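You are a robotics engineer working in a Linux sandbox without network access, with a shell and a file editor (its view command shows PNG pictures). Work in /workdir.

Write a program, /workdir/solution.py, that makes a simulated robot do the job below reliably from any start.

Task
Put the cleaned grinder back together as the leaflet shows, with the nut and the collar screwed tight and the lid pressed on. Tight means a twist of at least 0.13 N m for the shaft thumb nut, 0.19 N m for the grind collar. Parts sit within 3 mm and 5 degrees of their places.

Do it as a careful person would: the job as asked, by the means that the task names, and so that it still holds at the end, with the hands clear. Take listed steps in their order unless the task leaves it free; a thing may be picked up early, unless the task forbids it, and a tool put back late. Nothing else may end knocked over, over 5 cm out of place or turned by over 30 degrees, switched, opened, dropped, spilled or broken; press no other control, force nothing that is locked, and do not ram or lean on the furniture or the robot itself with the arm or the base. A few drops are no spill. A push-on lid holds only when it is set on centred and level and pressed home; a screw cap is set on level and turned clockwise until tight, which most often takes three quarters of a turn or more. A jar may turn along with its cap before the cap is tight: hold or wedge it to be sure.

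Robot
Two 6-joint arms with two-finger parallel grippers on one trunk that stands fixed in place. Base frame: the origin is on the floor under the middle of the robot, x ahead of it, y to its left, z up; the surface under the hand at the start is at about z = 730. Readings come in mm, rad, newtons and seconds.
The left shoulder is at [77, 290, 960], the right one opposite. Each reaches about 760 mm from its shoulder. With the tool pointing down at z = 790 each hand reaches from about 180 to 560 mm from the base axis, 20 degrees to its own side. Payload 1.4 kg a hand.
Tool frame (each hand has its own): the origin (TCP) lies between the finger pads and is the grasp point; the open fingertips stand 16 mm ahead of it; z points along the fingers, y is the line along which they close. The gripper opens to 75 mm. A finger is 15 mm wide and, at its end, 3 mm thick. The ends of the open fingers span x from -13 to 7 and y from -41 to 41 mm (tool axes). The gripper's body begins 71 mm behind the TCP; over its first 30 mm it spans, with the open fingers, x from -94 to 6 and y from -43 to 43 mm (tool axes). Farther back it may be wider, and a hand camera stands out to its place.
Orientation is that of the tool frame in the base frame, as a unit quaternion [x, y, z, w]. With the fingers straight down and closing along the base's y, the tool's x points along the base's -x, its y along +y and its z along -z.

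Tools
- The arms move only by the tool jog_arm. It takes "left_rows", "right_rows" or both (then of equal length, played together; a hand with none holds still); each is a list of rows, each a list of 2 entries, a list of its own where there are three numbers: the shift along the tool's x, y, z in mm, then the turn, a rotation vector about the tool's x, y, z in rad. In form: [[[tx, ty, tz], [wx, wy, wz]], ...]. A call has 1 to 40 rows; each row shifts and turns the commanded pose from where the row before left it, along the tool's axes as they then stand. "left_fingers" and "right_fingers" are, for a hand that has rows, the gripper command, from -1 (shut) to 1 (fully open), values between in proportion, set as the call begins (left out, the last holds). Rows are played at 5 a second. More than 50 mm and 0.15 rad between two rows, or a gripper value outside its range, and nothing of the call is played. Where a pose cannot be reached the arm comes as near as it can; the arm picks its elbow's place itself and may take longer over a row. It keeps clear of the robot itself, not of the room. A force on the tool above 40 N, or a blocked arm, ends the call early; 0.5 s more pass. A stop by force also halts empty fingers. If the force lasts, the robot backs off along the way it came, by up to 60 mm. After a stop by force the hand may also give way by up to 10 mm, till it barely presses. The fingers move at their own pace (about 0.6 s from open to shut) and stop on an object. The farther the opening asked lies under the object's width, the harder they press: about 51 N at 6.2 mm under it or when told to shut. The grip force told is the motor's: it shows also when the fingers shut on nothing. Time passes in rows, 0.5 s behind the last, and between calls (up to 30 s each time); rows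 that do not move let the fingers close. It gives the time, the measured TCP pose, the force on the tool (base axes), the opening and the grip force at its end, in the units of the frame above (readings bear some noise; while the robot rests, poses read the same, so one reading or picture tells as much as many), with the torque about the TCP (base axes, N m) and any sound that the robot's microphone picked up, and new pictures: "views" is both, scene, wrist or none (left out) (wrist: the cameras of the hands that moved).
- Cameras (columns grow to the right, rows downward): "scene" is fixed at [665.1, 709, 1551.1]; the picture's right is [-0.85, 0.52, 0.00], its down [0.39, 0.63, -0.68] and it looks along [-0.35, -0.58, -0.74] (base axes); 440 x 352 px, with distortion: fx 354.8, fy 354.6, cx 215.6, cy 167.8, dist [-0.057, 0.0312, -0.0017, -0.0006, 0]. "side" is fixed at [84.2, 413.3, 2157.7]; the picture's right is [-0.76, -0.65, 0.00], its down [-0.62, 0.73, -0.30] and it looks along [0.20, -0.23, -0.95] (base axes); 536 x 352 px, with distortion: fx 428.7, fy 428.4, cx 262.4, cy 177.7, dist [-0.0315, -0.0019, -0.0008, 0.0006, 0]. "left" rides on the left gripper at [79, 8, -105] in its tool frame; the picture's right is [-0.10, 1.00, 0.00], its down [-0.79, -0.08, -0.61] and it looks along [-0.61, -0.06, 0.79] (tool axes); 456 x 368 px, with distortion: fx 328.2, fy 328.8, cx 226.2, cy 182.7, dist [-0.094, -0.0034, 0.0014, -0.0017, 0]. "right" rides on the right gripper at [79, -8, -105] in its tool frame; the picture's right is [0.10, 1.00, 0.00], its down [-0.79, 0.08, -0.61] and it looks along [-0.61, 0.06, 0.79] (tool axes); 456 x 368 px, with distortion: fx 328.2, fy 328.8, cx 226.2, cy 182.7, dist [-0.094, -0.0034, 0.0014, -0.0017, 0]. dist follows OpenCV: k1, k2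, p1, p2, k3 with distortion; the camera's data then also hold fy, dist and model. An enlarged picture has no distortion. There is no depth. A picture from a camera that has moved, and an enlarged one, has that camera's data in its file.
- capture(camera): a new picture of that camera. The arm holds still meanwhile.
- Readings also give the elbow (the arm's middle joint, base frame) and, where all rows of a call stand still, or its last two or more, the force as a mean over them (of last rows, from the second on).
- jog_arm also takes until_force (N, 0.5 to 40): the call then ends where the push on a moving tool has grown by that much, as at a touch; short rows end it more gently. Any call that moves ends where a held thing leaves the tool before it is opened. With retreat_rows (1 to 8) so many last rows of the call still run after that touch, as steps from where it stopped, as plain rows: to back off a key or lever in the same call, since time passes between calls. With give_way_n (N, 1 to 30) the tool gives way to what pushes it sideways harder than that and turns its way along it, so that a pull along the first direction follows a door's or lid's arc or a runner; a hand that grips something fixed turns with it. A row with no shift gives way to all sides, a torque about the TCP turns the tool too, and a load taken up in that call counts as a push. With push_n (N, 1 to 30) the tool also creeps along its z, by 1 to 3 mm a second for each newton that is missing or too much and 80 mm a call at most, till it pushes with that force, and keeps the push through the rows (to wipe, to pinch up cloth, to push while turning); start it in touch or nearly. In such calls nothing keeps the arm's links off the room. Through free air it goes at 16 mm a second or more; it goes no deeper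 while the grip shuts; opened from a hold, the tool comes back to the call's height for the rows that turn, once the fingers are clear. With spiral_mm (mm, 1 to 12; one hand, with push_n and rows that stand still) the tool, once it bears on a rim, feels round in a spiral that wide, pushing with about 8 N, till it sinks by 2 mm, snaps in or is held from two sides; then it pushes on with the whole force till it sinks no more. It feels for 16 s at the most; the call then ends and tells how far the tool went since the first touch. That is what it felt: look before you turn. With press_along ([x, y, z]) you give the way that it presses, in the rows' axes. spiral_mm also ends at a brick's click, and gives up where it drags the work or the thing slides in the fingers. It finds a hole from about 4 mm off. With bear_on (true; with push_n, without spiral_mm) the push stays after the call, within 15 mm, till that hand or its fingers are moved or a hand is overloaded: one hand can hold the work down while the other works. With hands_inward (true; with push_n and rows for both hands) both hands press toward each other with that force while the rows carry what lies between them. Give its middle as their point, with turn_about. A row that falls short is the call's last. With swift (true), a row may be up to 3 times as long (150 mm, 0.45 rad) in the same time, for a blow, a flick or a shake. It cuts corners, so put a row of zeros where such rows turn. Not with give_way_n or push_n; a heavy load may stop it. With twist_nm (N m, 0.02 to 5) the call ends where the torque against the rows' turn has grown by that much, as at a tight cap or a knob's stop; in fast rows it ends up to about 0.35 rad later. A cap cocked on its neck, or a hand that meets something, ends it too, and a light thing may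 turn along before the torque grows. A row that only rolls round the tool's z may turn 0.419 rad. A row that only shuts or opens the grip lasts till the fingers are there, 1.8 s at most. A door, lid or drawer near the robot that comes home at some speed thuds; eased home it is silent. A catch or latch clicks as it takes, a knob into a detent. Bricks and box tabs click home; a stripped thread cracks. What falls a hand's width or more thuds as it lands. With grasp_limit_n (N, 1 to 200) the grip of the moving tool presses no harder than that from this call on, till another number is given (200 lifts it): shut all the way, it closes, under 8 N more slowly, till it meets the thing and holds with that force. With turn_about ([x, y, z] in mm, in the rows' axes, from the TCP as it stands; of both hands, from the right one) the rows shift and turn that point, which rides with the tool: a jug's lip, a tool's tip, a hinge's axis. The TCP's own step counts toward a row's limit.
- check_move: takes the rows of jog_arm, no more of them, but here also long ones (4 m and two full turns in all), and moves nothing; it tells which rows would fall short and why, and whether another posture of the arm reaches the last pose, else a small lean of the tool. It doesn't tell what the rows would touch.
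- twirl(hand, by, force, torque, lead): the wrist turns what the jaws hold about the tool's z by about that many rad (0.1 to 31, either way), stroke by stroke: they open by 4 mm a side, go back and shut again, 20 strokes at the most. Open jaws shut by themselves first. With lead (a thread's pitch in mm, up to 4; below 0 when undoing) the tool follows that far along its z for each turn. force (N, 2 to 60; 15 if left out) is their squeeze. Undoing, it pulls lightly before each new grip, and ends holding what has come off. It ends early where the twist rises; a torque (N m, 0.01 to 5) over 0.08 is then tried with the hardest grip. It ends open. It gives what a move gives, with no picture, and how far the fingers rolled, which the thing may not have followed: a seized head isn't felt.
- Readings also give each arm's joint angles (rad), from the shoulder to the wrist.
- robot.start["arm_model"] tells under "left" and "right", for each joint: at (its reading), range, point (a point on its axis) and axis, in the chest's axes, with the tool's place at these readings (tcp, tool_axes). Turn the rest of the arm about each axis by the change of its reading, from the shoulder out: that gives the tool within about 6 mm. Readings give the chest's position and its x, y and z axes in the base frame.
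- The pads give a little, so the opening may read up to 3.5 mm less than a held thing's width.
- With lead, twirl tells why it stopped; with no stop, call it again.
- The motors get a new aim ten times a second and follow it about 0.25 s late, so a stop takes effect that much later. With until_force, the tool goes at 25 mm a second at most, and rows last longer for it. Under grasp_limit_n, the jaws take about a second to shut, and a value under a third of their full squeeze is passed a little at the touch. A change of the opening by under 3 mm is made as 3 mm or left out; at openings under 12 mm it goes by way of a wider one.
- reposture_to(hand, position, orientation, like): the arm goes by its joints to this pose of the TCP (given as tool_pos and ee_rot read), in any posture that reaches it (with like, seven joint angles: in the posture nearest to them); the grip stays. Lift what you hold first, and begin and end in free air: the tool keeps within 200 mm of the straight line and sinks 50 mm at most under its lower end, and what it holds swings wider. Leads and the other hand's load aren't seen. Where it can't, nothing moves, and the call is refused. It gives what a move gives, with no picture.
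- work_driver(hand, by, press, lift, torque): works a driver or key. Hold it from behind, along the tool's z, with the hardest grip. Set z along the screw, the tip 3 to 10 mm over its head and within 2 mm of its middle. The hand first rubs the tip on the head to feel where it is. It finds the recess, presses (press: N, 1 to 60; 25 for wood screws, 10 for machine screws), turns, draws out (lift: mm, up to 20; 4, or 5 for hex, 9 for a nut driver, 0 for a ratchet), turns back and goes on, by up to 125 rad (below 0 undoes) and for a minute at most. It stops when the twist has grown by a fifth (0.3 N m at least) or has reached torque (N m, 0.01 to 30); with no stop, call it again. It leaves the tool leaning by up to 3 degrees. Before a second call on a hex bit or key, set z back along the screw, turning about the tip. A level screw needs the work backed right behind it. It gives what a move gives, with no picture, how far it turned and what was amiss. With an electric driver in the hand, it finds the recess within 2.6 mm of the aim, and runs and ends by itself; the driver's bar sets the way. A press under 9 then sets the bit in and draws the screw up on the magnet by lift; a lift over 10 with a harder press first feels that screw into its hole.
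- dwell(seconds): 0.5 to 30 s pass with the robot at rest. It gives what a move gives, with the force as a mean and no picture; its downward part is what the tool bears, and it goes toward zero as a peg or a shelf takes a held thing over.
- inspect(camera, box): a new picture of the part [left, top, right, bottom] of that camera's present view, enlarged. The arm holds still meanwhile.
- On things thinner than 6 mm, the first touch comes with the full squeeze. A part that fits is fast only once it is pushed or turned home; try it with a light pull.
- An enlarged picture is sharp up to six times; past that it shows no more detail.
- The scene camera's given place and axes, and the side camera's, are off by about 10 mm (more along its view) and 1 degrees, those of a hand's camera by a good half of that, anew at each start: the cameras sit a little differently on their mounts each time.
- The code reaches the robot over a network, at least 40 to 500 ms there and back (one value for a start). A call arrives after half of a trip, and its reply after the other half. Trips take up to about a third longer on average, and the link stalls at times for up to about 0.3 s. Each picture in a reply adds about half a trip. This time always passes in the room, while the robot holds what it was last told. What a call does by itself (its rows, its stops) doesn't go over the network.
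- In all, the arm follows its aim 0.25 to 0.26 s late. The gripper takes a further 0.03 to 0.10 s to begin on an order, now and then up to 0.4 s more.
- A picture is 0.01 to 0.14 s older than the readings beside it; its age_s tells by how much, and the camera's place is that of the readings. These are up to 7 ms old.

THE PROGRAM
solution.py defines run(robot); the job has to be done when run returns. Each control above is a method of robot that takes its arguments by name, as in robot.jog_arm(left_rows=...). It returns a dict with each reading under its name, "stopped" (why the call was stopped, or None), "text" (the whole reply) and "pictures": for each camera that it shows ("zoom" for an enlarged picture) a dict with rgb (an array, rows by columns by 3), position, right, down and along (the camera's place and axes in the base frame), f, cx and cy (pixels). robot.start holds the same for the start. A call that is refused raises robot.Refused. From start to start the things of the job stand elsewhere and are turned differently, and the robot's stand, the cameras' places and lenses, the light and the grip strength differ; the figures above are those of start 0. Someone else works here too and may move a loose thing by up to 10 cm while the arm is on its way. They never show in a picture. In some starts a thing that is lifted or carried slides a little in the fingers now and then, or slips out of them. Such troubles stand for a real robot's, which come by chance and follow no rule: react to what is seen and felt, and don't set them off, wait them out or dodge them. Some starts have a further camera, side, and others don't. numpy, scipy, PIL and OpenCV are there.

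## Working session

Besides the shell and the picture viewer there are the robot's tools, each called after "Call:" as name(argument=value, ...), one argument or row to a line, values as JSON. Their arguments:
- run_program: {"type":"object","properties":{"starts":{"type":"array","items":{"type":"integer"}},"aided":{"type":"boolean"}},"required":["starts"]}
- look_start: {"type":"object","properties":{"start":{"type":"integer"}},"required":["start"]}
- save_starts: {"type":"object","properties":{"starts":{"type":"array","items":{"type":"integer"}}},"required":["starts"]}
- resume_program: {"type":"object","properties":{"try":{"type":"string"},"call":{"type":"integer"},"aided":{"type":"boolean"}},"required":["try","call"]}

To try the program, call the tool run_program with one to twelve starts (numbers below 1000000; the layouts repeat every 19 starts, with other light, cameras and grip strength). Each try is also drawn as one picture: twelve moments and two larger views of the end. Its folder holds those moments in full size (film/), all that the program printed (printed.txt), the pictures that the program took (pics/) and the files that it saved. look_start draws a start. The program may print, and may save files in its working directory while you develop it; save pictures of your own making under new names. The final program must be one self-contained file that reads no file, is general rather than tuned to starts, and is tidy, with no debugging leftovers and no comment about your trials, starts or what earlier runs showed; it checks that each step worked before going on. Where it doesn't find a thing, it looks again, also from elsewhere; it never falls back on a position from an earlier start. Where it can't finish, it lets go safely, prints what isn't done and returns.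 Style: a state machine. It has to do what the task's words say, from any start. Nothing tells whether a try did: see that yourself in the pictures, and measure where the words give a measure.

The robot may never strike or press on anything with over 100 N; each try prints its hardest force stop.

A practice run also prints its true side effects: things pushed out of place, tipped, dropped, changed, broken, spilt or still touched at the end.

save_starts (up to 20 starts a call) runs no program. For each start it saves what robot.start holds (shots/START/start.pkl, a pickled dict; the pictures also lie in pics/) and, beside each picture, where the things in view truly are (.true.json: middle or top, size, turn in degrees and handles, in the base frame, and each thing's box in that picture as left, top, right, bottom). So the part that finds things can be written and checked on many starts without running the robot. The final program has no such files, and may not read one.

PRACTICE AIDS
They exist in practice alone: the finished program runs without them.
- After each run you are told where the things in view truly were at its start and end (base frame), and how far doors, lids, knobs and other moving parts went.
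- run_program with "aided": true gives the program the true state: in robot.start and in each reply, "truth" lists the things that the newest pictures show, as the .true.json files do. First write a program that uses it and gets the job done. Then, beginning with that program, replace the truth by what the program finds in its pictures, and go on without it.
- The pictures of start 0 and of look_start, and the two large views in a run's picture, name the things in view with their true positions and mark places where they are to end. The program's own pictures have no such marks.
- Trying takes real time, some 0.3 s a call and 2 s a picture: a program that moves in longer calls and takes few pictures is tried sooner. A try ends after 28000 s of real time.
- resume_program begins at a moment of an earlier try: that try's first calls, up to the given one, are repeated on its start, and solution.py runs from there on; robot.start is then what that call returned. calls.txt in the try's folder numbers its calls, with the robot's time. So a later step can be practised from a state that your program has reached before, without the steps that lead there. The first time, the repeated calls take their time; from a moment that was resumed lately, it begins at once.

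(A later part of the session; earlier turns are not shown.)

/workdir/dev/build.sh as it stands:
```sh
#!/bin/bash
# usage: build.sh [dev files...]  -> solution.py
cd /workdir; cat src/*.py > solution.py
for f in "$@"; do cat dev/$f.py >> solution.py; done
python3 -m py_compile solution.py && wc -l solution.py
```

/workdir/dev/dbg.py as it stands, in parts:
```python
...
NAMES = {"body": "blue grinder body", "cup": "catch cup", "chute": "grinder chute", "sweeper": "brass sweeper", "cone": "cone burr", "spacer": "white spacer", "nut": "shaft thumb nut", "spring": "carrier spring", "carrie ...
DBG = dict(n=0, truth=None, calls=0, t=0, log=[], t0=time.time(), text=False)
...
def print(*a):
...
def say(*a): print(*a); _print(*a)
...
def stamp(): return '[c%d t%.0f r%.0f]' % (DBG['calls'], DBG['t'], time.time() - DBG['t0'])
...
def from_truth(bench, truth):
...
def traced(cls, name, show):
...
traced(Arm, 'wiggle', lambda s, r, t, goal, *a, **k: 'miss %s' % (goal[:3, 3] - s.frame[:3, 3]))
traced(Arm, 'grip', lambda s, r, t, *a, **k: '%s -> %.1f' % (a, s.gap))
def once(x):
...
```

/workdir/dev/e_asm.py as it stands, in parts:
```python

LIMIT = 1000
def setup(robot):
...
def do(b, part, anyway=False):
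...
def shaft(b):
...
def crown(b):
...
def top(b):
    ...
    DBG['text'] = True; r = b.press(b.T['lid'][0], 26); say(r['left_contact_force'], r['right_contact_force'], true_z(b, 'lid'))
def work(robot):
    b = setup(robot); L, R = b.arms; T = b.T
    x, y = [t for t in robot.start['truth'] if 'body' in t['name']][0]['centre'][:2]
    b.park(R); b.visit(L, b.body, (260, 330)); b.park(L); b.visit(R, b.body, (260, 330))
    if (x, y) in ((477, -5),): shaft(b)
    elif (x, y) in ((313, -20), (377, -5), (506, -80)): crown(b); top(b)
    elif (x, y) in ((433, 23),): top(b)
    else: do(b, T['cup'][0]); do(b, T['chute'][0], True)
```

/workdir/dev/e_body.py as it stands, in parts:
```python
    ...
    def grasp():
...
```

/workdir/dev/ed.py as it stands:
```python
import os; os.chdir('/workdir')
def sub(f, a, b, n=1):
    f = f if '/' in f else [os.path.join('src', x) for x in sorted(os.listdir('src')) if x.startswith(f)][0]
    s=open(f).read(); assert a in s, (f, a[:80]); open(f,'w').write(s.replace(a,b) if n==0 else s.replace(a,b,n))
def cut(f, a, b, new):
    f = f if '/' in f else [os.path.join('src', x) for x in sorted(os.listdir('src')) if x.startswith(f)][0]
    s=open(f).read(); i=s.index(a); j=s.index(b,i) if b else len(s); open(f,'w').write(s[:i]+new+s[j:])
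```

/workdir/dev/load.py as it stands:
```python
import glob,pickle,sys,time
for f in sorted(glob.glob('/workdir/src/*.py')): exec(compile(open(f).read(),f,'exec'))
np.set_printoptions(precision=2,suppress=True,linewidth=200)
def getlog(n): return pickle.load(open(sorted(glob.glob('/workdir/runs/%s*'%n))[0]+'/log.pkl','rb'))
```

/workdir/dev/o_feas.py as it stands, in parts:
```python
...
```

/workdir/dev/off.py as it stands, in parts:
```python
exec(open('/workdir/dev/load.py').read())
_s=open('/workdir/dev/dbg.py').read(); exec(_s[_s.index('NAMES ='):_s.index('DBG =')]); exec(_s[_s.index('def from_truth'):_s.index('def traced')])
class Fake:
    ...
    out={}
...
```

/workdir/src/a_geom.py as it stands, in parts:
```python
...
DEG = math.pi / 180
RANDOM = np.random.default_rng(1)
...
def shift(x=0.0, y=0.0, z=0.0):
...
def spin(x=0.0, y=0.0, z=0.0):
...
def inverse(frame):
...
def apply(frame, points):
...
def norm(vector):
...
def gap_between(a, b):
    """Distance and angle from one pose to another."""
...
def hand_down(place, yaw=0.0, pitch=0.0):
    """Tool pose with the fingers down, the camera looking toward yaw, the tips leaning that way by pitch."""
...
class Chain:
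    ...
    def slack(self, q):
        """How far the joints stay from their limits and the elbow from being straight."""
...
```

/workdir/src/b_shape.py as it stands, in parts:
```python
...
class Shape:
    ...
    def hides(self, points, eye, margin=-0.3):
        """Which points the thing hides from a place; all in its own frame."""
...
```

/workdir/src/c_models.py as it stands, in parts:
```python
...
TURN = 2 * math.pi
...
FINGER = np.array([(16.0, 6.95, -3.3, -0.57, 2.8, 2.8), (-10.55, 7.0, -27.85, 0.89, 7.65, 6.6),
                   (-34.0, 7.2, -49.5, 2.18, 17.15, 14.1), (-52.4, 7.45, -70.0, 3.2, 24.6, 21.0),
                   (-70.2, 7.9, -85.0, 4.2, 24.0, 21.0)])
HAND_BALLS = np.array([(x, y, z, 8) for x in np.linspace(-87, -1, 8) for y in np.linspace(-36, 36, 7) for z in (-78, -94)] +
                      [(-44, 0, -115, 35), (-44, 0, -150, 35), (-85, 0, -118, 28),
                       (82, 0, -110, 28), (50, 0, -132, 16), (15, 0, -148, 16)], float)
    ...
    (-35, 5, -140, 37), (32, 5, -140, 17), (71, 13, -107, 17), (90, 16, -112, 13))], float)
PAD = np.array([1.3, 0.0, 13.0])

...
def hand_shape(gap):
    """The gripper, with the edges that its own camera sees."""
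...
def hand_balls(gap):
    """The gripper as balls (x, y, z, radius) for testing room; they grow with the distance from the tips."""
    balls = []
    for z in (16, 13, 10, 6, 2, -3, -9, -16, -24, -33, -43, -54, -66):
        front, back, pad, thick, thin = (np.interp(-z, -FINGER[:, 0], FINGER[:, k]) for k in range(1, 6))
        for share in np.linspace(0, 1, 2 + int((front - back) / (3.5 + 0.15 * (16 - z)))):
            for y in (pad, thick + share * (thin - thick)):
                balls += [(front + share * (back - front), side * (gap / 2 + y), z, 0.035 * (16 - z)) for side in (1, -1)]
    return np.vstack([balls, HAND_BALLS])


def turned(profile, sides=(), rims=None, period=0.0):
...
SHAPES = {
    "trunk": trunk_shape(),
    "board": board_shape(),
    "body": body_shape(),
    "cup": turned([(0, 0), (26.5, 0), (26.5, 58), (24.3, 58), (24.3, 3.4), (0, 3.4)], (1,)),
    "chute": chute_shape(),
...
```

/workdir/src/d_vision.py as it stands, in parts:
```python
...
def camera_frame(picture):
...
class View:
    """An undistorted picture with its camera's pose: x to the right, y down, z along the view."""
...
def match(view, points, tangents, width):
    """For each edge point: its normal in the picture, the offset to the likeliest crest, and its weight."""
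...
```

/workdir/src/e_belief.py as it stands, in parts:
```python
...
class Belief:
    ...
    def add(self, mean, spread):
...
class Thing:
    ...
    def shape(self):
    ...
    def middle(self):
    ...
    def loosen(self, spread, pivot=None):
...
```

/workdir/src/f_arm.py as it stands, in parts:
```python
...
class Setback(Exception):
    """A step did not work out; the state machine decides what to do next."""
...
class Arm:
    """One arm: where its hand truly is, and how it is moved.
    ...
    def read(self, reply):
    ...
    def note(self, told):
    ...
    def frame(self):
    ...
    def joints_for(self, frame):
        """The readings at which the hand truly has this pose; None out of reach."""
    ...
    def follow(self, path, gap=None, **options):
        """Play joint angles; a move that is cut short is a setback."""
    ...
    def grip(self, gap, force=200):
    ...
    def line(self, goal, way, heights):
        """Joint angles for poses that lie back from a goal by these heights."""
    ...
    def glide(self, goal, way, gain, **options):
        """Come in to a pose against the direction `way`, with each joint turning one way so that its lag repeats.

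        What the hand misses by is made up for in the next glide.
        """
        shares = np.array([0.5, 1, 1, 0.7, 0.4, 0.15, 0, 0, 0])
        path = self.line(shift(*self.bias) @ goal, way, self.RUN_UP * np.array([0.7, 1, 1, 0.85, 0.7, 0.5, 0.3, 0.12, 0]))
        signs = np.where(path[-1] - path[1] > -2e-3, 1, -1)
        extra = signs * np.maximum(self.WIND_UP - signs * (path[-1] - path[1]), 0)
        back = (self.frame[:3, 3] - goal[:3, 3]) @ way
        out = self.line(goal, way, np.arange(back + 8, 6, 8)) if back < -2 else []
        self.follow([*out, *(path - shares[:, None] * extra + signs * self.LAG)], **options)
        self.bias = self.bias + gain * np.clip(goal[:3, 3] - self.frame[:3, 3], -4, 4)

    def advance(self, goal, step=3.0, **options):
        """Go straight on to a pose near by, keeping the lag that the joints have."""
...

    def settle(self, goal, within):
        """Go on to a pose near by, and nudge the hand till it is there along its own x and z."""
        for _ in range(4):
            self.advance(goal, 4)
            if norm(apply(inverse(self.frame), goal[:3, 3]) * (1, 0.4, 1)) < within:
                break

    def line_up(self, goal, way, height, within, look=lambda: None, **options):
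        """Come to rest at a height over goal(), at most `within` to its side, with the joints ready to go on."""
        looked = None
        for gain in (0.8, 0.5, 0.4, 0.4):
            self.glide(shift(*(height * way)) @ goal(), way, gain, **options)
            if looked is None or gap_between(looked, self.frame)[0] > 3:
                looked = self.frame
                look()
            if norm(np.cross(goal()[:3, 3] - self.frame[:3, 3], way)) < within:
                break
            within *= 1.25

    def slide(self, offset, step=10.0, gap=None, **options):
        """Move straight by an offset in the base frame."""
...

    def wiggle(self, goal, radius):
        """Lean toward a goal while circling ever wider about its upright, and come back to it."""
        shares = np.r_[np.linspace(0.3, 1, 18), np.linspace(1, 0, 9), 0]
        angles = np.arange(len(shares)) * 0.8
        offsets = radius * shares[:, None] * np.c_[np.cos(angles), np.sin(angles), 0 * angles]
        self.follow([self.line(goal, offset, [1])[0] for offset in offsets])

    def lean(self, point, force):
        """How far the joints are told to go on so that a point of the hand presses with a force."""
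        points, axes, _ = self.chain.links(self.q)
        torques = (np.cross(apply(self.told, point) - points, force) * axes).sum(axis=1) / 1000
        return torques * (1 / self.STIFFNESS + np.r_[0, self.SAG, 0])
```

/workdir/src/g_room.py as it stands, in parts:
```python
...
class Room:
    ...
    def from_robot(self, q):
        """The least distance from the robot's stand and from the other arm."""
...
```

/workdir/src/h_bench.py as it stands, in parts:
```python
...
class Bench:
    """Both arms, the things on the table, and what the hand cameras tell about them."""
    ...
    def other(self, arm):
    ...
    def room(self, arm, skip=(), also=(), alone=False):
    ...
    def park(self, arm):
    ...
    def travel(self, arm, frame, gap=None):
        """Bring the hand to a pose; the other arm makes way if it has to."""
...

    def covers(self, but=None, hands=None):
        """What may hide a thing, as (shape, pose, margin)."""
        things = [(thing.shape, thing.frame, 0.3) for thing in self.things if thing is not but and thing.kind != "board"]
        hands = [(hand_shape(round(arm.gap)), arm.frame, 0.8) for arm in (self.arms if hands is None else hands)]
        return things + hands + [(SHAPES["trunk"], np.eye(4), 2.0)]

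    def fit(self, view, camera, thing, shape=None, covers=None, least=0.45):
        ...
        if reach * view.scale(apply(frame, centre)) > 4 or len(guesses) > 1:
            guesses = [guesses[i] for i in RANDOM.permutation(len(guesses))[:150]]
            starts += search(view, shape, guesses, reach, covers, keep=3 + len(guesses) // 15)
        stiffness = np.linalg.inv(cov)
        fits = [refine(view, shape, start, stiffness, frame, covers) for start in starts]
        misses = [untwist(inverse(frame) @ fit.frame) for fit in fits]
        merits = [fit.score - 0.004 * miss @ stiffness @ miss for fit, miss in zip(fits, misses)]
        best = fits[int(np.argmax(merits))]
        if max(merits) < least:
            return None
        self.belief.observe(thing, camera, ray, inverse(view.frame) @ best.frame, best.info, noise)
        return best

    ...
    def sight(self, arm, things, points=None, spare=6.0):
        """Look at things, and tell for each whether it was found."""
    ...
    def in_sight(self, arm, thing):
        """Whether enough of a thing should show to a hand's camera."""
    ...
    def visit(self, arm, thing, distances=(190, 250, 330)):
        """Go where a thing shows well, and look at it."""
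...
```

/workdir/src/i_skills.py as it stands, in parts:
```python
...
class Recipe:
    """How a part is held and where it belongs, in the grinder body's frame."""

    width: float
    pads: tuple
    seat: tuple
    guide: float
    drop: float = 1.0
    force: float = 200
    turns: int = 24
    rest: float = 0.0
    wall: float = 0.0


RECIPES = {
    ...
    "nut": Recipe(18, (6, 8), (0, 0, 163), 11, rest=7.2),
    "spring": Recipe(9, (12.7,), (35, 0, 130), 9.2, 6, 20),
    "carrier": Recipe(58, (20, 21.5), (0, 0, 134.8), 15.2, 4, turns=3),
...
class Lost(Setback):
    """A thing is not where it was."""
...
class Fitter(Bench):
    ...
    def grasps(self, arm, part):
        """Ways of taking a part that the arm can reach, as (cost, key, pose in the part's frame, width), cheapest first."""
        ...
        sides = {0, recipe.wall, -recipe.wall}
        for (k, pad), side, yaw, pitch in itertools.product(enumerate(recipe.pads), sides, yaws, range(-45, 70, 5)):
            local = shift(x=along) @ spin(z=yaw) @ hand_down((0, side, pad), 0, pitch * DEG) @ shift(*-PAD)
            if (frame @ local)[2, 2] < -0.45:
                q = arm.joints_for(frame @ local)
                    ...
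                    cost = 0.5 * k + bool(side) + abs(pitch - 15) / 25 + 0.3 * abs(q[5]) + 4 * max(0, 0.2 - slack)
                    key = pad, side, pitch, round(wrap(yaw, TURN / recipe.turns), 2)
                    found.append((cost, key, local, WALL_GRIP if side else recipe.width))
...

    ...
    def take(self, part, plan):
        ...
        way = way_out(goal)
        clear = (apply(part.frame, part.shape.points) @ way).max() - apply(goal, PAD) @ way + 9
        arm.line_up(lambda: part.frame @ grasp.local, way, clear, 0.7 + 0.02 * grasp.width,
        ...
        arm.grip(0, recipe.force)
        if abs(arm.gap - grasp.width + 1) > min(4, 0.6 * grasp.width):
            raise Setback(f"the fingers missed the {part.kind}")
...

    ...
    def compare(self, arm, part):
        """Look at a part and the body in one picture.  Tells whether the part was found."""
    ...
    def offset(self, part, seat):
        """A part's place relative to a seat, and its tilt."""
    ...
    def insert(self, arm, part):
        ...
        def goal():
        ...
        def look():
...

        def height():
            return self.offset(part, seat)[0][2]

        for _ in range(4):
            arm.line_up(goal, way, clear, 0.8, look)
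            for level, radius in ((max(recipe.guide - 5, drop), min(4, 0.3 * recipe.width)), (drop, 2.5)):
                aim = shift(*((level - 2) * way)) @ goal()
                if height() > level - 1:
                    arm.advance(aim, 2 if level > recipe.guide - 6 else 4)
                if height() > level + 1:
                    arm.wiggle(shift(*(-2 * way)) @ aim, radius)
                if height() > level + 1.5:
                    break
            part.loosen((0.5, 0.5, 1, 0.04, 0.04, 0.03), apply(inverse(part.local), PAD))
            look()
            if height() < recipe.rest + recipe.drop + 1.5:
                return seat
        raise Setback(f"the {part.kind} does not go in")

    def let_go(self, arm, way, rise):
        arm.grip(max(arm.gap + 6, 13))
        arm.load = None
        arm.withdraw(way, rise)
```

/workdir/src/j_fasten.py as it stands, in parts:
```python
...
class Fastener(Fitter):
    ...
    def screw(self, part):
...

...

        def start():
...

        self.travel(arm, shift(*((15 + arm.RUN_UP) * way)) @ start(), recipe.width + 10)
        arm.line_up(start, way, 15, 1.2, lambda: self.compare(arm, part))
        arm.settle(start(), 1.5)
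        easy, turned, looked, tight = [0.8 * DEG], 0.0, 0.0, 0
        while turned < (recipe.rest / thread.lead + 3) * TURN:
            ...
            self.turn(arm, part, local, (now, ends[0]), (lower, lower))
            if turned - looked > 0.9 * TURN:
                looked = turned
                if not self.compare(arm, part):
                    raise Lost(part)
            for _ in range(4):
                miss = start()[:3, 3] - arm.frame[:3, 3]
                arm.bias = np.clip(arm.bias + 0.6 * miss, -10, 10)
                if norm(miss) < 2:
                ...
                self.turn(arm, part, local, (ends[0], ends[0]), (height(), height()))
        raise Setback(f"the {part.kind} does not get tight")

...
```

```bash
cd /workdir; cp -r src bak/src_0800; python3 - <<'E'
exec(open('/workdir/dev/ed.py').read())
cut('c_','    balls = []\n    for z in (16, 13','    return np.vstack([balls, HAND_BALLS])','''    balls = []
    for k, z in enumerate(np.r_[17, 14, 11, 8:-68:-3.5]):
        front, _, pad, thick, thin = (np.interp(-z, -FINGER[:, 0], FINGER[:, column]) for column in range(1, 6))
        back = z - 25.5
        inner = int((front - back) / (3.5 + 0.15 * (17 - z))) if k < 5 or k % 2 else 0
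        for share in np.linspace(0, 1, 2 + inner):
            for y in (pad, thick + share * (thin - thick)):
                balls += [(front + share * (back - front), side * (gap / 2 + y), z, 0.03 * (17 - z)) for side in (1, -1)]
''')
sub('c_','PAD = np.array([1.3, 0.0, 13.0])','PAD = np.array([0.5, 0.0, 13.0])')
cut('f_','    def settle(self, goal, within):','    def line_up(','''    def settle(self, goal, gaps, within):
        """Bring an empty hand to a pose near by.  Going from one gap to the other shakes the joints free of friction."""
        for _ in range(4):
            aim = shift(*self.bias) @ goal
            count = math.ceil(gap_between(self.frame, aim)[0] / 8 + 0.01)
            self.follow(self.line(aim, self.frame[:3, 3] - aim[:3, 3], np.arange(count)[::-1] / count), gaps[0])
            self.grip(gaps[1])
            miss = goal[:3, 3] - self.frame[:3, 3]
            if norm(miss @ goal[:3, :3] * (1, 0.5, 1)) < within:
                break
            self.bias = np.clip(self.bias + 0.5 * miss, -5, 5)
            within *= 1.15

''')
sub('f_','self.bias = self.bias + gain * np.clip(goal[:3, 3] - self.frame[:3, 3], -4, 4)','self.bias = np.clip(self.bias + gain * np.clip(goal[:3, 3] - self.frame[:3, 3], -4, 4), -6, 6)')
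cut('i_','        clear = (apply(part.frame, part.shape.points) @ way)','        if abs(arm.gap - grasp.width + 1)','''        clear = (apply(part.frame, part.shape.points) @ way).max() - apply(goal, PAD) @ way + 11
        snug = grasp.width + 5
        arm.settle(shift(*(clear * way)) @ goal, (max(grasp.opening - 10, 0), grasp.opening), 1.6)
        if grasp.width < 25 and self.in_sight(arm, part) and not self.sight(arm, [part])[0]:
            raise Lost(part)
        arm.settle(part.frame @ grasp.local, (grasp.opening, snug), 1.0 + 0.02 * grasp.width)
        arm.grip(0, recipe.force)
''')
sub('i_','    wall: float = 0.0\n','    wall: float = 0.0\n    noses: tuple = (0.0,)\n')
sub('i_','Recipe(9, (12.7,), (35, 0, 130), 9.2, 6, 20)','Recipe(9, (13.0,), (35, 0, 130), 9.2, 6.5, 20, noses=(3, -1.5))')
sub('i_','''        for (k, pad), side, yaw, pitch in itertools.product(enumerate(recipe.pads), sides, yaws, range(-45, 70, 5)):
            local = shift(x=along) @ spin(z=yaw) @ hand_down((0, side, pad), 0, pitch * DEG) @ shift(*-PAD)
''','''        spots = enumerate(itertools.product(recipe.pads, recipe.noses))
        for (k, (pad, nose)), side, yaw, pitch in itertools.product(spots, sides, yaws, range(-45, 70, 5)):
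            local = shift(x=along) @ spin(z=yaw) @ hand_down((0, side, pad), 0, pitch * DEG) @ shift(*-PAD) @ shift(x=-nose)
''')
sub('i_','key = pad, side, pitch,','key = k, side, pitch,')
sub('h_','''        if max(merits) < least:''','''        if max(merits) < least + 2 / math.sqrt(best.count) - 0.1:''')
E
python3 - <<'E'
import re,numpy as np
s=open('/workdir/truth_all.txt').read()
P=np.array([[float(v) for v in m.split(',')] for m in re.findall(r'^\s+[a-z ]+?\s+\[([-\d, ]+)\]',s,re.M)])
print(P.min(0),P.max(0))
for blk in s.split('--- start ')[1:]:
    n=blk.split()[0]; out=[]
    for l in blk.split('\n')[1:]:
        m=re.match(r'\s+([a-z ]+?)\s+\[([-\d, ]+)\] \[.*?\] yaw (-?\d+) tilt (\d+) \[(.*?)\]',l)
        if m and (int(m[4])>0 or 'body' in m[1] or 'spacer' in m[1]): out.append('%s(%s y%s t%s %s)'%(m[1].split()[-1],m[2].replace(' ',''),m[3],m[4],m[5].split(',')[0]))
    print(n,' '.join(out))
E
```

```text
[ 178. -540.  736.] [691. 603. 827.]
0 body(488,5,827 y82 t0 740) chute(319,210,757 y-172 t23 729) burr(599,362,750 y119 t26 726) spacer(414,368,750 y-89 t0 748)
1 body(506,-80,827 y85 t0 740) chute(649,15,757 y-4 t23 729) guard(327,-365,752 y-28 t21 727) spacer(477,319,750 y-90 t0 748)
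2 body(336,-18,822 y-105 t4 729) chute(257,111,741 y-151 t90 730) spacer(430,370,750 y-90 t0 748)
3 body(286,77,822 y-86 t4 729) burr(230,364,744 y-80 t26 729) chute(260,258,757 y22 t23 729) spacer(380,470,750 y-90 t0 748)
4 body(545,-17,827 y-114 t0 740) chute(444,210,761 y-90 t3 740) spacer(530,370,750 y-90 t0 748)
5 body(477,45,827 y-90 t0 740) chute(302,195,741 y-177 t90 730) burr(446,487,746 y-177 t14 730) spacer(480,420,750 y-90 t0 748)
6 body(536,-187,822 y-54 t4 729) burr(232,196,745 y-6 t30 730) chute(236,-113,750 y-88 t4 728) spacer(380,270,750 y-90 t0 748)
7 body(313,-20,827 y-91 t0 740) chute(207,203,757 y138 t23 729) spacer(325,355,750 y-91 t0 748)
8 body(567,-31,822 y8 t7 729) sweeper(231,357,743 y-121 t22 727) chute(226,22,755 y134 t90 730) spacer(380,420,750 y-90 t0 748)
9 body(427,-105,827 y-90 t0 740) chute(277,129,755 y22 t90 730) burr(275,185,747 y178 t16 729) bellows(618,-252,757 y-179 t23 728) spacer(430,270,750 y-90 t0 748)
10 body(477,-5,827 y-90 t0 740) sweeper(335,370,744 y-123 t26 727) chute(677,65,744 y138 t90 728) guard(331,-258,752 y163 t25 728) bellows(670,-220,757 y101 t21 727) spacer(480,370,750 y-90 t0 748)
11 body(377,-5,827 y-90 t0 740) sweeper(221,369,741 y139 t15 728) chute(494,-8,757 y177 t23 729) guard(227,-267,751 y127 t20 727) spacer(380,370,750 y-90 t0 748)
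12 body(282,-138,827 y86 t0 740) hopper(314,-540,755 y-31 t23 723) chute(178,-26,741 y-30 t90 730) guard(186,-364,752 y139 t21 727) burr(381,323,748 y98 t19 729) spacer(336,267,750 y-90 t0 748)
13 body(433,23,827 y87 t0 740) burr(347,430,743 y-149 t21 728) chute(208,222,757 y9 t23 729) burr(518,302,749 y-85 t22 729) spacer(330,370,750 y-90 t0 748)
14 body(321,93,827 y-110 t0 740) burr(566,379,746 y-89 t38 730) chute(243,271,757 y176 t23 729) spacer(380,470,750 y-90 t0 748)
15 body(434,98,827 y-89 t0 740) sweeper(285,439,744 y-174 t28 729) chute(299,52,750 y-84 t4 728) spacer(429,473,750 y-89 t0 748)
16 body(448,-36,827 y7 t0 740) collar(676,-52,760 y84 t11 729) chute(691,231,741 y160 t90 730) spacer(475,398,750 y-89 t0 748)
17 body(488,-37,827 y-122 t8 728) burr(273,431,744 y136 t22 728) chute(218,66,755 y37 t90 730) spacer(370,374,750 y-90 t0 748)
18 body(377,-5,827 y-90 t0 740) hopper(226,-281,754 y116 t20 724) burr(228,294,744 y107 t24 729) chute(295,231,757 y-6 t23 729) guard(247,-428,751 y-97 t20 727) burr(439,425,748 y91 t20 730) spacer(380,370,750 y-90 t0 748)
```

```bash
cd /workdir; python3 - <<'E'
exec(open('/workdir/dev/ed.py').read())
cut('f_','        back = (self.frame[:3, 3] - goal[:3, 3]) @ way\n','        self.bias = np.clip(self.bias + gain','''        self.follow(path - shares[:, None] * extra + signs * self.LAG, **options)
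''')
cut('f_','    def wiggle(self, goal, radius):','    def lean(','''    def wiggle(self, goal, radius, force):
        """Press with a force at a pose while circling ever wider about its upright, and come back to it."""
        shares = np.r_[np.linspace(0.3, 1, 18), np.linspace(1, 0, 9), 0]
        angles = RANDOM.uniform(0, TURN) + np.arange(len(shares)) * 0.8
        offsets = radius * shares[:, None] * np.c_[np.cos(angles), np.sin(angles), 0 * angles]
        lean = self.lean(PAD, force)
        self.follow([self.line(goal, offset, [1])[0] + lean for offset in offsets])

''')
cut('i_','        def height():\n            return self.offset(part, seat)[0][2]\n','    def let_go','''        def height():
            return self.offset(part, seat)[0][2]

        def astray():
            return norm(self.offset(part, seat)[0][:2])

        for attempt in range(6):
            arm.line_up(goal, way, clear, 0.8, look)
            for level in sorted({max(recipe.guide - 3.5, drop - 1), max(recipe.guide - 8, drop - 1), drop - 1})[::-1]:
                arm.advance(shift(*(level * way)) @ goal(), 2 if level > recipe.guide - 9 else 4)
                for _ in range(2):
                    if height() > max(level + 1.2, drop + 0.8) and astray() < 5:
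                        arm.wiggle(shift(*((height() - 1) * way)) @ goal(), min(3 + 0.4 * attempt, 0.4 * recipe.width), -1.5 * way)
                if height() > level + 3 or astray() > 5:
                    break
            part.loosen((0.5, 0.5, 1, 0.04, 0.04, 0.03), apply(inverse(part.local), PAD))
            look()
            if height() < recipe.rest + recipe.drop + 1.5 and astray() < 2.8:
                return seat
            arm.slide(max(clear + 4 - height(), 5) * way, 5)
        raise Setback(f"the {part.kind} does not go in")

''')
sub('i_','''        arm.grip(max(arm.gap + 6, 13))
''','''        arm.follow([arm.q])
        arm.grip(max(arm.gap + 6, 13))
''')
cut('j_','        self.travel(arm, shift(*((15 + arm.RUN_UP) * way)) @ start()','        easy, turned','''        gaps = recipe.width + 14, recipe.width + 5
        self.travel(arm, shift(*(30 * way)) @ start(), recipe.width)
        arm.settle(shift(*(15 * way)) @ start(), gaps[::-1], 2.5)
        self.compare(arm, part)
        arm.settle(start(), gaps, 1.5)
''')
cut('j_','            if turned - looked > 0.9 * TURN:','        raise Setback(f"the {part.kind} does not get tight")','''            if turned - looked > 0.9 * TURN:
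                looked = turned
                if not self.compare(arm, part):
                    raise Lost(part)
            if norm(start()[:3, 3] - arm.frame[:3, 3]) > 2.5:
                arm.settle(start(), gaps, 1.8)
''')
E
cat > dev/o_cover.py <<'E'
exec(open('/workdir/dev/off.py').read())
Bench.calibrate=lambda *a:None
b=Bench(Fake(0))
xs,ys=np.meshgrid(np.arange(160,760,20),np.arange(640,-641,-20),indexing='ij'); P=np.c_[xs.ravel(),ys.ravel(),np.full(xs.size,742.)]
cnt=np.zeros(len(P),int); res=np.zeros(len(P))
for arm in b.arms:
    s=np.sign(arm.chain.base[1])
    for x,y,z,yaw,p in eval(sys.argv[1]):
        F=hand_down((x,s*y,z),s*yaw,p*DEG); q=arm.joints_for(F)
        print(arm.side,x,y,'slack %.2f'%arm.chain.slack(q), q is not None and 'robot %.0f'%b.room(arm,alone=True).from_robot(q))
        C=F@arm.camera.local; l=apply(inverse(C),P); ok=(np.abs(l[:,:2])<l[:,2:]*(0.66,0.53)).all(1)
        ok&=~hand_shape(0).hides(apply(inverse(F),P),arm.camera.local[:3,3],1.0)&~SHAPES['trunk'].hides(P,C[:3,3])
        cnt+=ok; res=np.maximum(res,ok*600/l[:,2])
for r,r2 in zip(cnt.reshape(xs.shape)[::-2],res.reshape(xs.shape)[::-2]): print(''.join(str(v) for v in r), ''.join(str(min(9,int(v*4))) for v in r2))
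E
dev/build.sh; python3 dev/o_cover.py "[(290,470,980,0.25,-5),(310,290,980,0,-5),(290,110,980,-0.2,-5)]"
```

```text
1831 solution.py
left 290 470 slack 0.11 robot 71
left 310 290 slack 0.14 robot 71
left 290 110 slack 0.11 robot 71
right 290 470 slack 0.11 robot 71
right 310 290 slack 0.14 robot 71
right 290 110 slack 0.10 robot 71
00000000000000012222221101111111111000000222222221000011111111100 00000000000000044444444404444444444000000444444444000044444444400
00011111111100012222222210111222322211100222222221000011111111000 00044444444400044444444440444444444444400444444444000044444444000
00011111111100112222332110012222222221000122222221100111111111000 00044444444400444444444440044444444444000444444444400444444444000
00001111111112223333333210012222222221001233333332211111111110000 00004444444444445555444440044444444444004444555554444444444440000
00001111111122223333333222111222222211122223333332222111111110000 00005555555555455555555555444444444444455555555555555555555550000
10000111111122213333332233221122222111233323333331222211111100001 50000555555555555555555555555555555555555555555555555555555500005
11100111111222222333333333322212221222333333333322222211111100111 55500555555555555555555555555555555555555555555555555555555500555
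11111011112222223223433333332222222223333333432232222221111011111 55555065555555556666655555555555555555555555666665555555566055555
11111121122222222323433333332223232223333333432322222222112111111 55555566666666666666666666655555555556666666666666666666666555555
11111112222222222333323333333332223333333332333322222222221111111 66666666666666666666666666666666666666666666666666666666666666666
11111112222222222333222333333322222333333322233322222222221111111 66666667777776666777776666666666666666666677777766677777776666666
11111111222222222233222223333222222233332222233222222222211111111 66666677777777777777777777777666666677777777777777777777777766666
11111111111110000000001112332222222223321110000000001111111111111 77777777777770000000007777777777777777777770000000007777777777777
00000000000000000000000000001112221111000000000000000000000000000 00000000000000000000000000007777777777000000000000000000000000000
00000000000000000000000000000000000000000000000000000000000000000 00000000000000000000000000000000000000000000000000000000000000000
```

```bash
cd /workdir; python3 - <<'E'
exec(open('/workdir/dev/off.py').read())
Bench.calibrate=lambda *a:None
b=Bench(Fake(0)); print(b.arms[0].chain.limits)
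for x,z,p in itertools.product((230,270,310),(950,980),(-10,-15,-20,-25)):
    q=b.arms[0].joints_for(hand_down((x,300,z),0,p*DEG)); print(x,z,p,None if q is None else q.round(2),round(b.arms[0].chain.slack(q),2))
E
python3 dev/o_cover.py "[(370,420,960,1.0,0),(380,330,960,-1.2,0),(330,130,960,-1.3,0),(350,160,960,1.0,0)]"
```

```text
[[-2.58  3.02]
 [-1.54  2.06]
 [ 0.03  3.05]
 [-1.54  1.54]
 [ 0.03  3.11]
 [-2.06  2.06]]
230 950 -10 [ 0.   -0.05  2.04  1.33  1.57  0.  ] 0.21
230 950 -15 [0.   0.03 1.99 1.38 1.57 0.  ] 0.16
230 950 -20 [0.   0.11 1.95 1.43 1.57 0.  ] 0.1
230 950 -25 [0.   0.19 1.91 1.49 1.57 0.  ] 0.05
230 980 -10 [ 0.   -0.07  1.93  1.45  1.57  0.  ] 0.09
230 980 -15 [0.   0.01 1.89 1.5  1.57 0.  ] 0.04
230 980 -20 [0.   0.09 1.85 1.55 1.57 0.  ] -0.02
230 980 -25 [0.   0.16 1.81 1.6  1.57 0.  ] -0.07
270 950 -10 [0.   0.1  1.89 1.33 1.57 0.  ] 0.21
270 950 -15 [0.   0.18 1.83 1.4  1.57 0.  ] 0.14
270 950 -20 [0.   0.25 1.77 1.46 1.57 0.  ] 0.07
270 950 -25 [0.   0.33 1.72 1.53 1.57 0.  ] 0.01
270 980 -10 [0.   0.09 1.78 1.45 1.57 0.  ] 0.09
270 980 -15 [0.   0.16 1.73 1.51 1.57 0.  ] 0.02
270 980 -20 [0.   0.24 1.68 1.58 1.57 0.  ] -0.04
270 980 -25 [0.   0.31 1.63 1.64 1.57 0.  ] -0.1
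310 950 -10 [0.   0.25 1.71 1.36 1.57 0.  ] 0.18
310 950 -15 [0.   0.33 1.64 1.44 1.57 0.  ] 0.1
310 950 -20 [0.   0.4  1.57 1.51 1.57 0.  ] 0.02
310 950 -25 [0.   0.48 1.5  1.59 1.57 0.  ] -0.06
310 980 -10 [0.   0.24 1.6  1.47 1.57 0.  ] 0.06
310 980 -15 [0.   0.32 1.53 1.55 1.57 0.  ] -0.02
310 980 -20 [0.   0.39 1.47 1.63 1.57 0.  ] -0.09
310 980 -25 [0.   0.47 1.41 1.7  1.57 0.  ] -0.17
left 370 420 slack 0.23 robot 71
left 380 330 slack 0.27 robot 71
left 330 130 slack 0.25 robot 71
left 350 160 slack 0.28 robot 71
right 370 420 slack 0.23 robot 71
right 380 330 slack 0.27 robot 71
right 330 130 slack 0.25 robot 71
right 350 160 slack 0.28 robot 71
01111111111100111111222211111122221111111222211111100111111111110 04444444555500444444445555444444444444455555444444400555544444440
00111111111110011112233332211222222111223332211111001111111111100 00444455555550044444555555444444444444455555544444005555555444400
00011111111111001123333333222211221222233333331111011111111111000 00044555555556004446555555555544444555555555565444065555555544000
00001111111111102233333333332221212222333333332220111111111110000 00005555555566606666655556665555555555665555666660666655555550000
00001111111111221222333333334222222233333333332212211111111110000 00005555556666776666655566666666566666666555666677766665555550000
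00000111111122222122222334433322222333443322222122222111111100000 00000555666687777666666667767766566776776666666677778666655500000
00000011111112222222222334333332223333343322222222221111111000000 00000056666668777866666877777776667777777866666877786666665000000
11110001111111222112222222233322222333222222221122211111110001111 44440006666777778766666677777866666877778666666788877766660004444
22222222222222322221211122222222222222222111212222322222222222222 55556666667777877776666787778666666687778766667777877777666666555
22222222222221122222222233311111211111333222222222112222222222222 55666666777785587776667787877666666677878776667778558777766666655
22222222222211122222222223222223232222232222222222111222222222222 66666677777855687777777778777666466677788777777778655877777666666
22222222221111112222233323344444444444332332222221111112222222222 66666777785556668777777868777666666777786877777786666558777766666
11111112211111112222234334444444444444443342222221111111221111111 66677777855666668777788668777766666777786688777786666655877777666
00001110000001222333433333444444444444433333333322210000001110000 00007780000004677877866666877766666777866667877877630000008770000
00000000000011111112233333444444444444433332211111110000000000000 00000000000034444444476666877766667777866664444444440000000000000
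```

```bash
cd /workdir; python3 - <<'E'
exec(open('/workdir/dev/ed.py').read())
sub('h_','''    def covers(self, but=None''','''    def panorama(self, arm):
        """All that a hand's camera sees, twice as sharp: four enlarged pictures put together."""
        lens = arm.lens
        size = np.array(lens["rgb"].shape[1::-1])
        whole = dict(f=2 * lens["f"], cx=2 * lens["cx"], cy=2 * lens["cy"], rgb=np.zeros((*2 * size[::-1], 3), np.uint8))
        for corner in itertools.product((0, 0.48), repeat=2):
            box = np.r_[size * corner, size * np.add(corner, 0.52)]
            tile = self.robot.inspect(camera=arm.side, box=np.round(box).astype(int).tolist())["pictures"]["zoom"]
            scale = whole["f"] / tile["f"]
            warp = np.array([(scale, 0, whole["cx"] - scale * tile["cx"]), (0, scale, whole["cy"] - scale * tile["cy"])])
            cv2.warpAffine(tile["rgb"], warp, tuple(2 * size), whole["rgb"], cv2.INTER_CUBIC, cv2.BORDER_TRANSPARENT)
        arm.note(camera_frame(tile) @ inverse(arm.camera.anchor))
        return View({**tile, **whole}, arm.camera.frame)

    def covers(self, but=None''')
E
cat > dev/e_survey.py <<'E'

POSES = [(370,420,965,1.0,0),(310,290,980,0,-5),(380,330,965,-1.2,0),(350,160,965,1.0,0),(290,110,980,-0.2,-5),(330,130,965,-1.3,0)]
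def survey_pics(b):
    out = []; T = {}
    for arm in b.arms:
        s = np.sign(arm.chain.base[1]); b.park(b.other(arm))
        for x, y, z, yaw, p in POSES:
            try: b.travel(arm, hand_down((x, s * y, z), s * yaw, p * DEG), 0)
            except Setback as e: say('survey', e); continue
            v = b.panorama(arm)
            for t in DBG['truth'] or []: T[t['name'], tuple(t['centre'])] = t
            out.append(dict(side=arm.side, png=cv2.imencode('.png', v.rgb)[1], f=v.f, cx=v.middle[0], cy=v.middle[1], told=v.told, frame=v.frame, reply={k: v for k, v in DBG['jog'].items() if k not in ('pictures', 'truth')}))
        b.travel(arm, arm.home, 75)
    for t in b.robot.start['truth']: T[t['name'], tuple(t['centre'])] = t
    pickle.dump(dict(views=out, truth=list(T.values()), start=b.robot.start), open('survey.pkl', 'wb')); say('surveyed', stamp())
    return list(T.values())
_rd = Arm.read
def rd(self, reply): _rd(self, reply); DBG['jog'] = reply
Arm.read = rd
E
python3 - <<'E'
exec(open('/workdir/dev/ed.py').read())
cut('dev/e_asm.py','def work(robot):',None,'''def work(robot):
    b = setup(robot); L, R = b.arms; T = b.T
    x, y = [t for t in robot.start['truth'] if 'body' in t['name']][0]['centre'][:2]
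    full = survey_pics(b)
    b.T.update(from_truth(b, [t for t in full if t['name'] in [NAMES[k] for k in NAMES if k not in T]]))
    b.park(R); b.visit(L, b.body, (300, 380)); b.park(L); b.visit(R, b.body, (300, 380))
    if (x, y) in ((477, -5), (336, -18)): shaft(b)
    elif (x, y) in ((313, -20), (377, -5), (506, -80), (286, 77)): crown(b); top(b)
    elif (x, y) in ((433, 23), (477, 45)): top(b)
    else: do(b, T['cup'][0]); do(b, T['chute'][0], True); crown(b)
''')
sub('dev/e_asm.py','LIMIT = 1000','LIMIT = 1200')
sub('dev/dbg.py',"traced(Arm, 'grip'","traced(Arm, 'settle', lambda s, r, t, goal, *a, **k: 'miss %s bias %s' % (goal[:3, 3] - s.frame[:3, 3], s.bias))\ntraced(Arm, 'grip'")
sub('dev/dbg.py',"'%s -> %.1f' % (a, s.gap))","'%s -> %.1f read-aim %s' % (a, s.gap, s.told[:3, 3] - s.aim[:3, 3]))")
E
dev/build.sh; (time python3 dev/o_feas.py "7,14,13" 16) 2>&1 | tail -7; dev/build.sh dbg e_common e_survey e_asm
```

```text
1845 solution.py
7 spring:r2.1/p15 guard:r2.2/p15 lid:? 100s
14 lid:? 53s
13 sweeper:l2.8/p5 lid:? 62s

real	3m35.593s
user	3m29.287s
sys	0m1.659s
2045 solution.py
```

Call:
run_program(
  starts=[7,11,18,1,3,10,2,13,5,14,15,4],
  aided=true,
)

```text
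start 7: the program ran to its end; ended at 329 s after 155 calls; force stops 0; side effects: gr spring0 is still touched; picture: runs/034_start7/film.png
truly, at the start (base frame, mm): blue grinder body middle [313.0, -20.0, 827.0], turned -91.0 degrees; catch cup middle [318.0, 86.0, 769.0], turned -47.0 degrees; grinder chute middle [207.0, 203.0, 757.0], turned 138.0 degrees; brass sweeper middle [211.0, 424.0, 736.0], turned 117.0 degrees; cone burr middle [363.0, 276.0, 748.0], turned -31.0 degrees; white spacer middle [325.0, 355.0, 750.0], turned -91.0 degrees; carrier spring middle [417.0, 77.0, 747.0], turned -23.0 degrees; carrier spring middle [279.0, 237.0, 747.0], turned 149.0 degrees; carrier spring middle [391.0, 110.0, 747.0], turned 26.0 degrees; red burr carrier middle [349.0, 179.0, 752.0], turned -88.0 degrees; ring burr middle [348.0, 426.0, 741.0], turned -57.0 degrees; orange bean guard middle [182.0, -314.0, 755.0], turned -90.0 degrees; blue hopper middle [266.0, -391.0, 758.0], turned 19.0 degrees; rubber bellows middle [420.0, -240.0, 759.0], turned -74.0 degrees; shaft thumb nut middle [422.0, 291.0, 746.0], turned -173.0 degrees; grind collar middle [280.0, -165.0, 762.0], turned 176.0 degrees
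truly, at the end (base frame, mm): blue grinder body middle [313.0, -20.0, 827.0], turned -91.0 degrees; catch cup middle [318.0, 86.0, 769.0], turned -47.0 degrees; grinder chute middle [207.0, 203.0, 757.0], turned 138.0 degrees; brass sweeper middle [211.0, 424.0, 736.0], turned 117.0 degrees; cone burr middle [363.0, 276.0, 748.0], turned -31.0 degrees; white spacer middle [325.0, 355.0, 750.0], turned -91.0 degrees; carrier spring middle [333.0, -49.0, 892.0], turned -21.0 degrees; carrier spring middle [279.0, 237.0, 747.0], turned 149.0 degrees; carrier spring middle [391.0, 110.0, 747.0], turned 26.0 degrees; red burr carrier middle [349.0, 179.0, 752.0], turned -88.0 degrees; ring burr middle [348.0, 426.0, 741.0], turned -57.0 degrees; orange bean guard middle [182.0, -314.0, 755.0], turned -90.0 degrees; blue hopper middle [266.0, -391.0, 758.0], turned 19.0 degrees; rubber bellows middle [420.0, -240.0, 759.0], turned -74.0 degrees; shaft thumb nut middle [422.0, 291.0, 746.0], turned -173.0 degrees; grind collar middle [280.0, -165.0, 762.0], turned 176.0 degrees
surveyed [c65 t64 r54]
== spring [c70 t77 r69]
insert the spring does not go in
Traceback (most recent call last):
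  File "solution.py", line 1967, in run
    try: work(robot)
         ~~~~^^^^^^^
  File "solution.py", line 2043, in work
    elif (x, y) in ((313, -20), (377, -5), (506, -80), (286, 77)): crown(b); top(b)
                                                                   ~~~~~^^^
  File "solution.py", line 2021, in crown
    for p in b.T['spring']: do(b, p)
                            ~~^^^^^^
  File "solution.py", line 2007, in do
    try: seat = b.insert(arm, part)
                ~~~~~~~~^^^^^^^^^^^
  File "solution.py", line 1685, in insert
    raise Setback(f"the {part.kind} does not go in")
<run_path>.Setback: the spring does not go in

[c155 t329 r504]

start 11: the program ran to its end; ended at 233 s after 126 calls; force stops 0; side effects: gr spring0 is still touched; picture: runs/034_start11/film.png
truly, at the start (base frame, mm): blue grinder body middle [377.0, -5.0, 827.0], turned -90.0 degrees; catch cup middle [352.0, 194.0, 769.0], turned -95.0 degrees; grinder chute middle [494.0, -8.0, 757.0], turned 177.0 degrees; brass sweeper middle [221.0, 369.0, 741.0], turned 139.0 degrees; cone burr middle [314.0, 322.0, 748.0], turned -79.0 degrees; white spacer middle [380.0, 370.0, 750.0], turned -90.0 degrees; carrier spring middle [339.0, 262.0, 747.0], turned -48.0 degrees; carrier spring middle [455.0, 119.0, 747.0], turned 48.0 degrees; carrier spring middle [389.0, 141.0, 747.0], turned -172.0 degrees; red burr carrier middle [482.0, 179.0, 752.0], turned -169.0 degrees; ring burr middle [492.0, 410.0, 751.0], turned -111.0 degrees; orange bean guard middle [227.0, -267.0, 751.0], turned 127.0 degrees; blue hopper middle [357.0, -307.0, 758.0], turned -165.0 degrees; rubber bellows middle [435.0, -216.0, 759.0], turned 87.0 degrees; shaft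 thumb nut middle [222.0, 292.0, 736.0], turned -46.0 degrees; grind collar middle [328.0, -134.0, 762.0], turned -72.0 degrees
truly, at the end (base frame, mm): blue grinder body middle [377.0, -5.0, 827.0], turned -90.0 degrees; catch cup middle [352.0, 194.0, 769.0], turned -95.0 degrees; grinder chute middle [494.0, -8.0, 757.0], turned 177.0 degrees; brass sweeper middle [221.0, 369.0, 741.0], turned 139.0 degrees; cone burr middle [314.0, 322.0, 748.0], turned -79.0 degrees; white spacer middle [380.0, 370.0, 750.0], turned -90.0 degrees; carrier spring middle [447.0, -4.0, 891.0], turned -137.0 degrees; carrier spring middle [455.0, 119.0, 747.0], turned 48.0 degrees; carrier spring middle [389.0, 141.0, 747.0], turned -172.0 degrees; red burr carrier middle [482.0, 179.0, 752.0], turned -169.0 degrees; ring burr middle [492.0, 410.0, 751.0], turned -111.0 degrees; orange bean guard middle [227.0, -267.0, 751.0], turned 127.0 degrees; blue hopper middle [357.0, -307.0, 758.0], turned -165.0 degrees; rubber bellows middle [435.0, -216.0, 759.0], turned 87.0 degrees; shaft thumb nut middle [222.0, 292.0, 736.0], turned -46.0 degrees; grind collar middle [328.0, -134.0, 762.0], turned -72.0 degrees
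surveyed [c65 t60 r53]
== spring [c70 t71 r74]
insert the left arm cannot reach there
n do
    try: seat = b.insert(arm, part)
                ~~~~~~~~^^^^^^^^^^^
  File "solution.py", line 1672, in insert
    arm.line_up(goal, way, clear, 0.8, look)
    ~~~~~~~~~~~^^^^^^^^^^^^^^^^^^^^^^^^^^^^^
  File "solution.py", line 1102, in line_up
    self.glide(shift(*(height * way)) @ goal(), way, gain, **options)
    ~~~~~~~~~~^^^^^^^^^^^^^^^^^^^^^^^^^^^^^^^^^^^^^^^^^^^^^^^^^^^^^^^
  File "solution.py", line 1919, in g
    t = time.process_time(); r = f(self, *a, **k); x = show(self, r, time.process_time() - t, *a, **k)
                                 ~^^^^^^^^^^^^^^^
  File "solution.py", line 1072, in glide
    path = self.line(shift(*self.bias) @ goal, way, self.RUN_UP * np.array([0.7, 1, 1, 0.85, 0.7, 0.5, 0.3, 0.12, 0]))
  File "solution.py", line 1063, in line
    raise Setback(f"the {self.side} arm cannot reach there")
<run_path>.Setback: the left arm cannot reach there

[c126 t233 r356]

start 18: the program did not end by itself; ended at 90 s after 70 calls; force stops 0; side effects: none; picture: runs/034_start18/film.png
truly, at the start (base frame, mm): blue grinder body middle [377.0, -5.0, 827.0], turned -90.0 degrees; catch cup middle [314.0, 145.0, 769.0], turned 92.0 degrees; grinder chute middle [295.0, 231.0, 757.0], turned -6.0 degrees; brass sweeper middle [366.0, 495.0, 736.0], turned -62.0 degrees; cone burr middle [228.0, 294.0, 744.0], turned 107.0 degrees; white spacer middle [380.0, 370.0, 750.0], turned -90.0 degrees; carrier spring middle [387.0, 260.0, 747.0], turned -58.0 degrees; carrier spring middle [414.0, 128.0, 747.0], turned -78.0 degrees; carrier spring middle [485.0, 99.0, 747.0], turned 159.0 degrees; red burr carrier middle [486.0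, 198.0, 752.0], turned 162.0 degrees; ring burr middle [439.0, 425.0, 748.0], turned 91.0 degrees; orange bean guard middle [247.0, -428.0, 751.0], turned -97.0 degrees; blue hopper middle [226.0, -281.0, 754.0], turned 116.0 degrees; rubber bellows middle [516.0, -181.0, 759.0], turned -25.0 degrees; shaft thumb nut middle [293.0, 509.0, 736.0], turned 131.0 degrees; grind collar middle [315.0, -155.0, 762.0], turned -90.0 degrees
truly, at the end (base frame, mm): blue grinder body middle [377.0, -5.0, 827.0], turned -90.0 degrees; catch cup middle [314.0, 145.0, 769.0], turned 92.0 degrees; grinder chute middle [295.0, 231.0, 757.0], turned -6.0 degrees; brass sweeper middle [366.0, 495.0, 736.0], turned -62.0 degrees; cone burr middle [228.0, 294.0, 744.0], turned 107.0 degrees; white spacer middle [380.0, 370.0, 750.0], turned -90.0 degrees; carrier spring middle [387.0, 260.0, 747.0], turned -58.0 degrees; carrier spring middle [414.0, 128.0, 747.0], turned -78.0 degrees; carrier spring middle [485.0, 99.0, 747.0], turned 159.0 degrees; red burr carrier middle [486.0, 198.0, 752.0], turned 162.0 degrees; ring burr middle [439.0, 425.0, 748.0], turned 91.0 degrees; orange bean guard middle [247.0, -428.0, 751.0], turned -97.0 degrees; blue hopper middle [226.0, -281.0, 754.0], turned 116.0 degrees; rubber bellows middle [516.0, -181.0, 759.0], turned -25.0 degrees; shaft thumb nut middle [293.0, 509.0, 736.0], turned 131.0 degrees; grind collar middle [315.0, -155.0, 762.0], turned -90.0 degrees
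surveyed [c65 t77 r60]
== spring [c70 t90 r84]

start 1: the program ran to its end; ended at 924 s after 492 calls; force stops 0; side effects: gr hopper is still touched; picture: runs/034_start1/film.png
truly, at the start (base frame, mm): blue grinder body middle [506.0, -80.0, 827.0], turned 85.0 degrees; catch cup middle [453.0, 53.0, 769.0], turned -115.0 degrees; grinder chute middle [649.0, 15.0, 757.0], turned -4.0 degrees; brass sweeper middle [427.0, 218.0, 746.0], turned -147.0 degrees; cone burr middle [379.0, 394.0, 738.0], turned -122.0 degrees; white spacer middle [477.0, 319.0, 750.0], turned -90.0 degrees; carrier spring middle [550.0, 28.0, 747.0], turned 59.0 degrees; carrier spring middle [520.0, 150.0, 747.0], turned 94.0 degrees; carrier spring middle [555.0, 172.0, 747.0], turned 82.0 degrees; red burr carrier middle [598.0, 114.0, 752.0], turned -90.0 degrees; ring burr middle [629.0, 206.0, 751.0], turned 149.0 degrees; orange bean guard middle [327.0, -365.0, 752.0], turned -28.0 degrees; blue hopper middle [496.0, -428.0, 758.0], turned 83.0 degrees; rubber bellows middle [639.0, -256.0, 759.0], turned -32.0 degrees; shaft thumb nut middle [537.0, 375.0, 736.0], turned -30.0 degrees; grind collar middle [498.0, -232.0, 762.0], turned 31.0 degrees
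truly, at the end (base frame, mm): blue grinder body middle [500.0, -91.0, 827.0], turned 74.0 degrees; catch cup middle [453.0, 53.0, 769.0], turned -115.0 degrees; grinder chute middle [649.0, 15.0, 757.0], turned -4.0 degrees; brass sweeper middle [427.0, 218.0, 746.0], turned -147.0 degrees; cone burr middle [379.0, 394.0, 738.0], turned -122.0 degrees; white spacer middle [477.0, 319.0, 750.0], turned -90.0 degrees; carrier spring middle [472.0, -115.0, 877.0], turned 75.0 degrees; carrier spring middle [488.0, -57.0, 877.0], turned 48.0 degrees; red burr carrier middle [464.0, -85.0, 888.0], turned -166.0 degrees; ring burr middle [463.0, -80.0, 894.0], turned 114.0 degrees; orange bean guard middle [459.0, -81.0, 926.0], turned 46.0 degrees; blue hopper middle [466.0, -80.0, 949.0], turned 131.0 degrees; rubber bellows middle [639.0, -256.0, 759.0], turned -32.0 degrees; shaft thumb nut middle [537.0, 375.0, 736.0], turned -30.0 degrees; grind collar middle [464.0, -81.0, 904.0], turned -152.0 degrees; walnut bellows lid middle [588.0, -408.0, 749.0], turned 148.0 degrees
surveyed [c65 t73 r58]
== spring [c70 t86 r92]
   truth [([482.0, -108.0, 877.0], 85.0, 0), ([520.0, 150.0, 747.0], 94.0, 0), ([555.0, 172.0, 747.0], 82.0, 0)] z 130.0056755759207
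CHECKPOINT spring call 107 [c107 t182 r261]
== spring [c107 t182 r261]
take the spring is not where it was
   truth [([482.0, -108.0, 877.0], 85.0, 0), ([488.0, -49.0, 877.0], 59.0, 0), ([555.0, 172.0, 747.0], 82.0, 0)] z 130.00926897280272
CHECKPOINT spring call 157 [c157 t264 r341]
== spring [c157 t264 r341]
take the spring is not where it was
   truth [([482.0, -108.0, 877.0], 85.0, 0), ([488.0, -49.0, 877.0], 59.0, 0), ([434.0, -73.0, 877.0], 6.0, 0)] z 130.01250978884207
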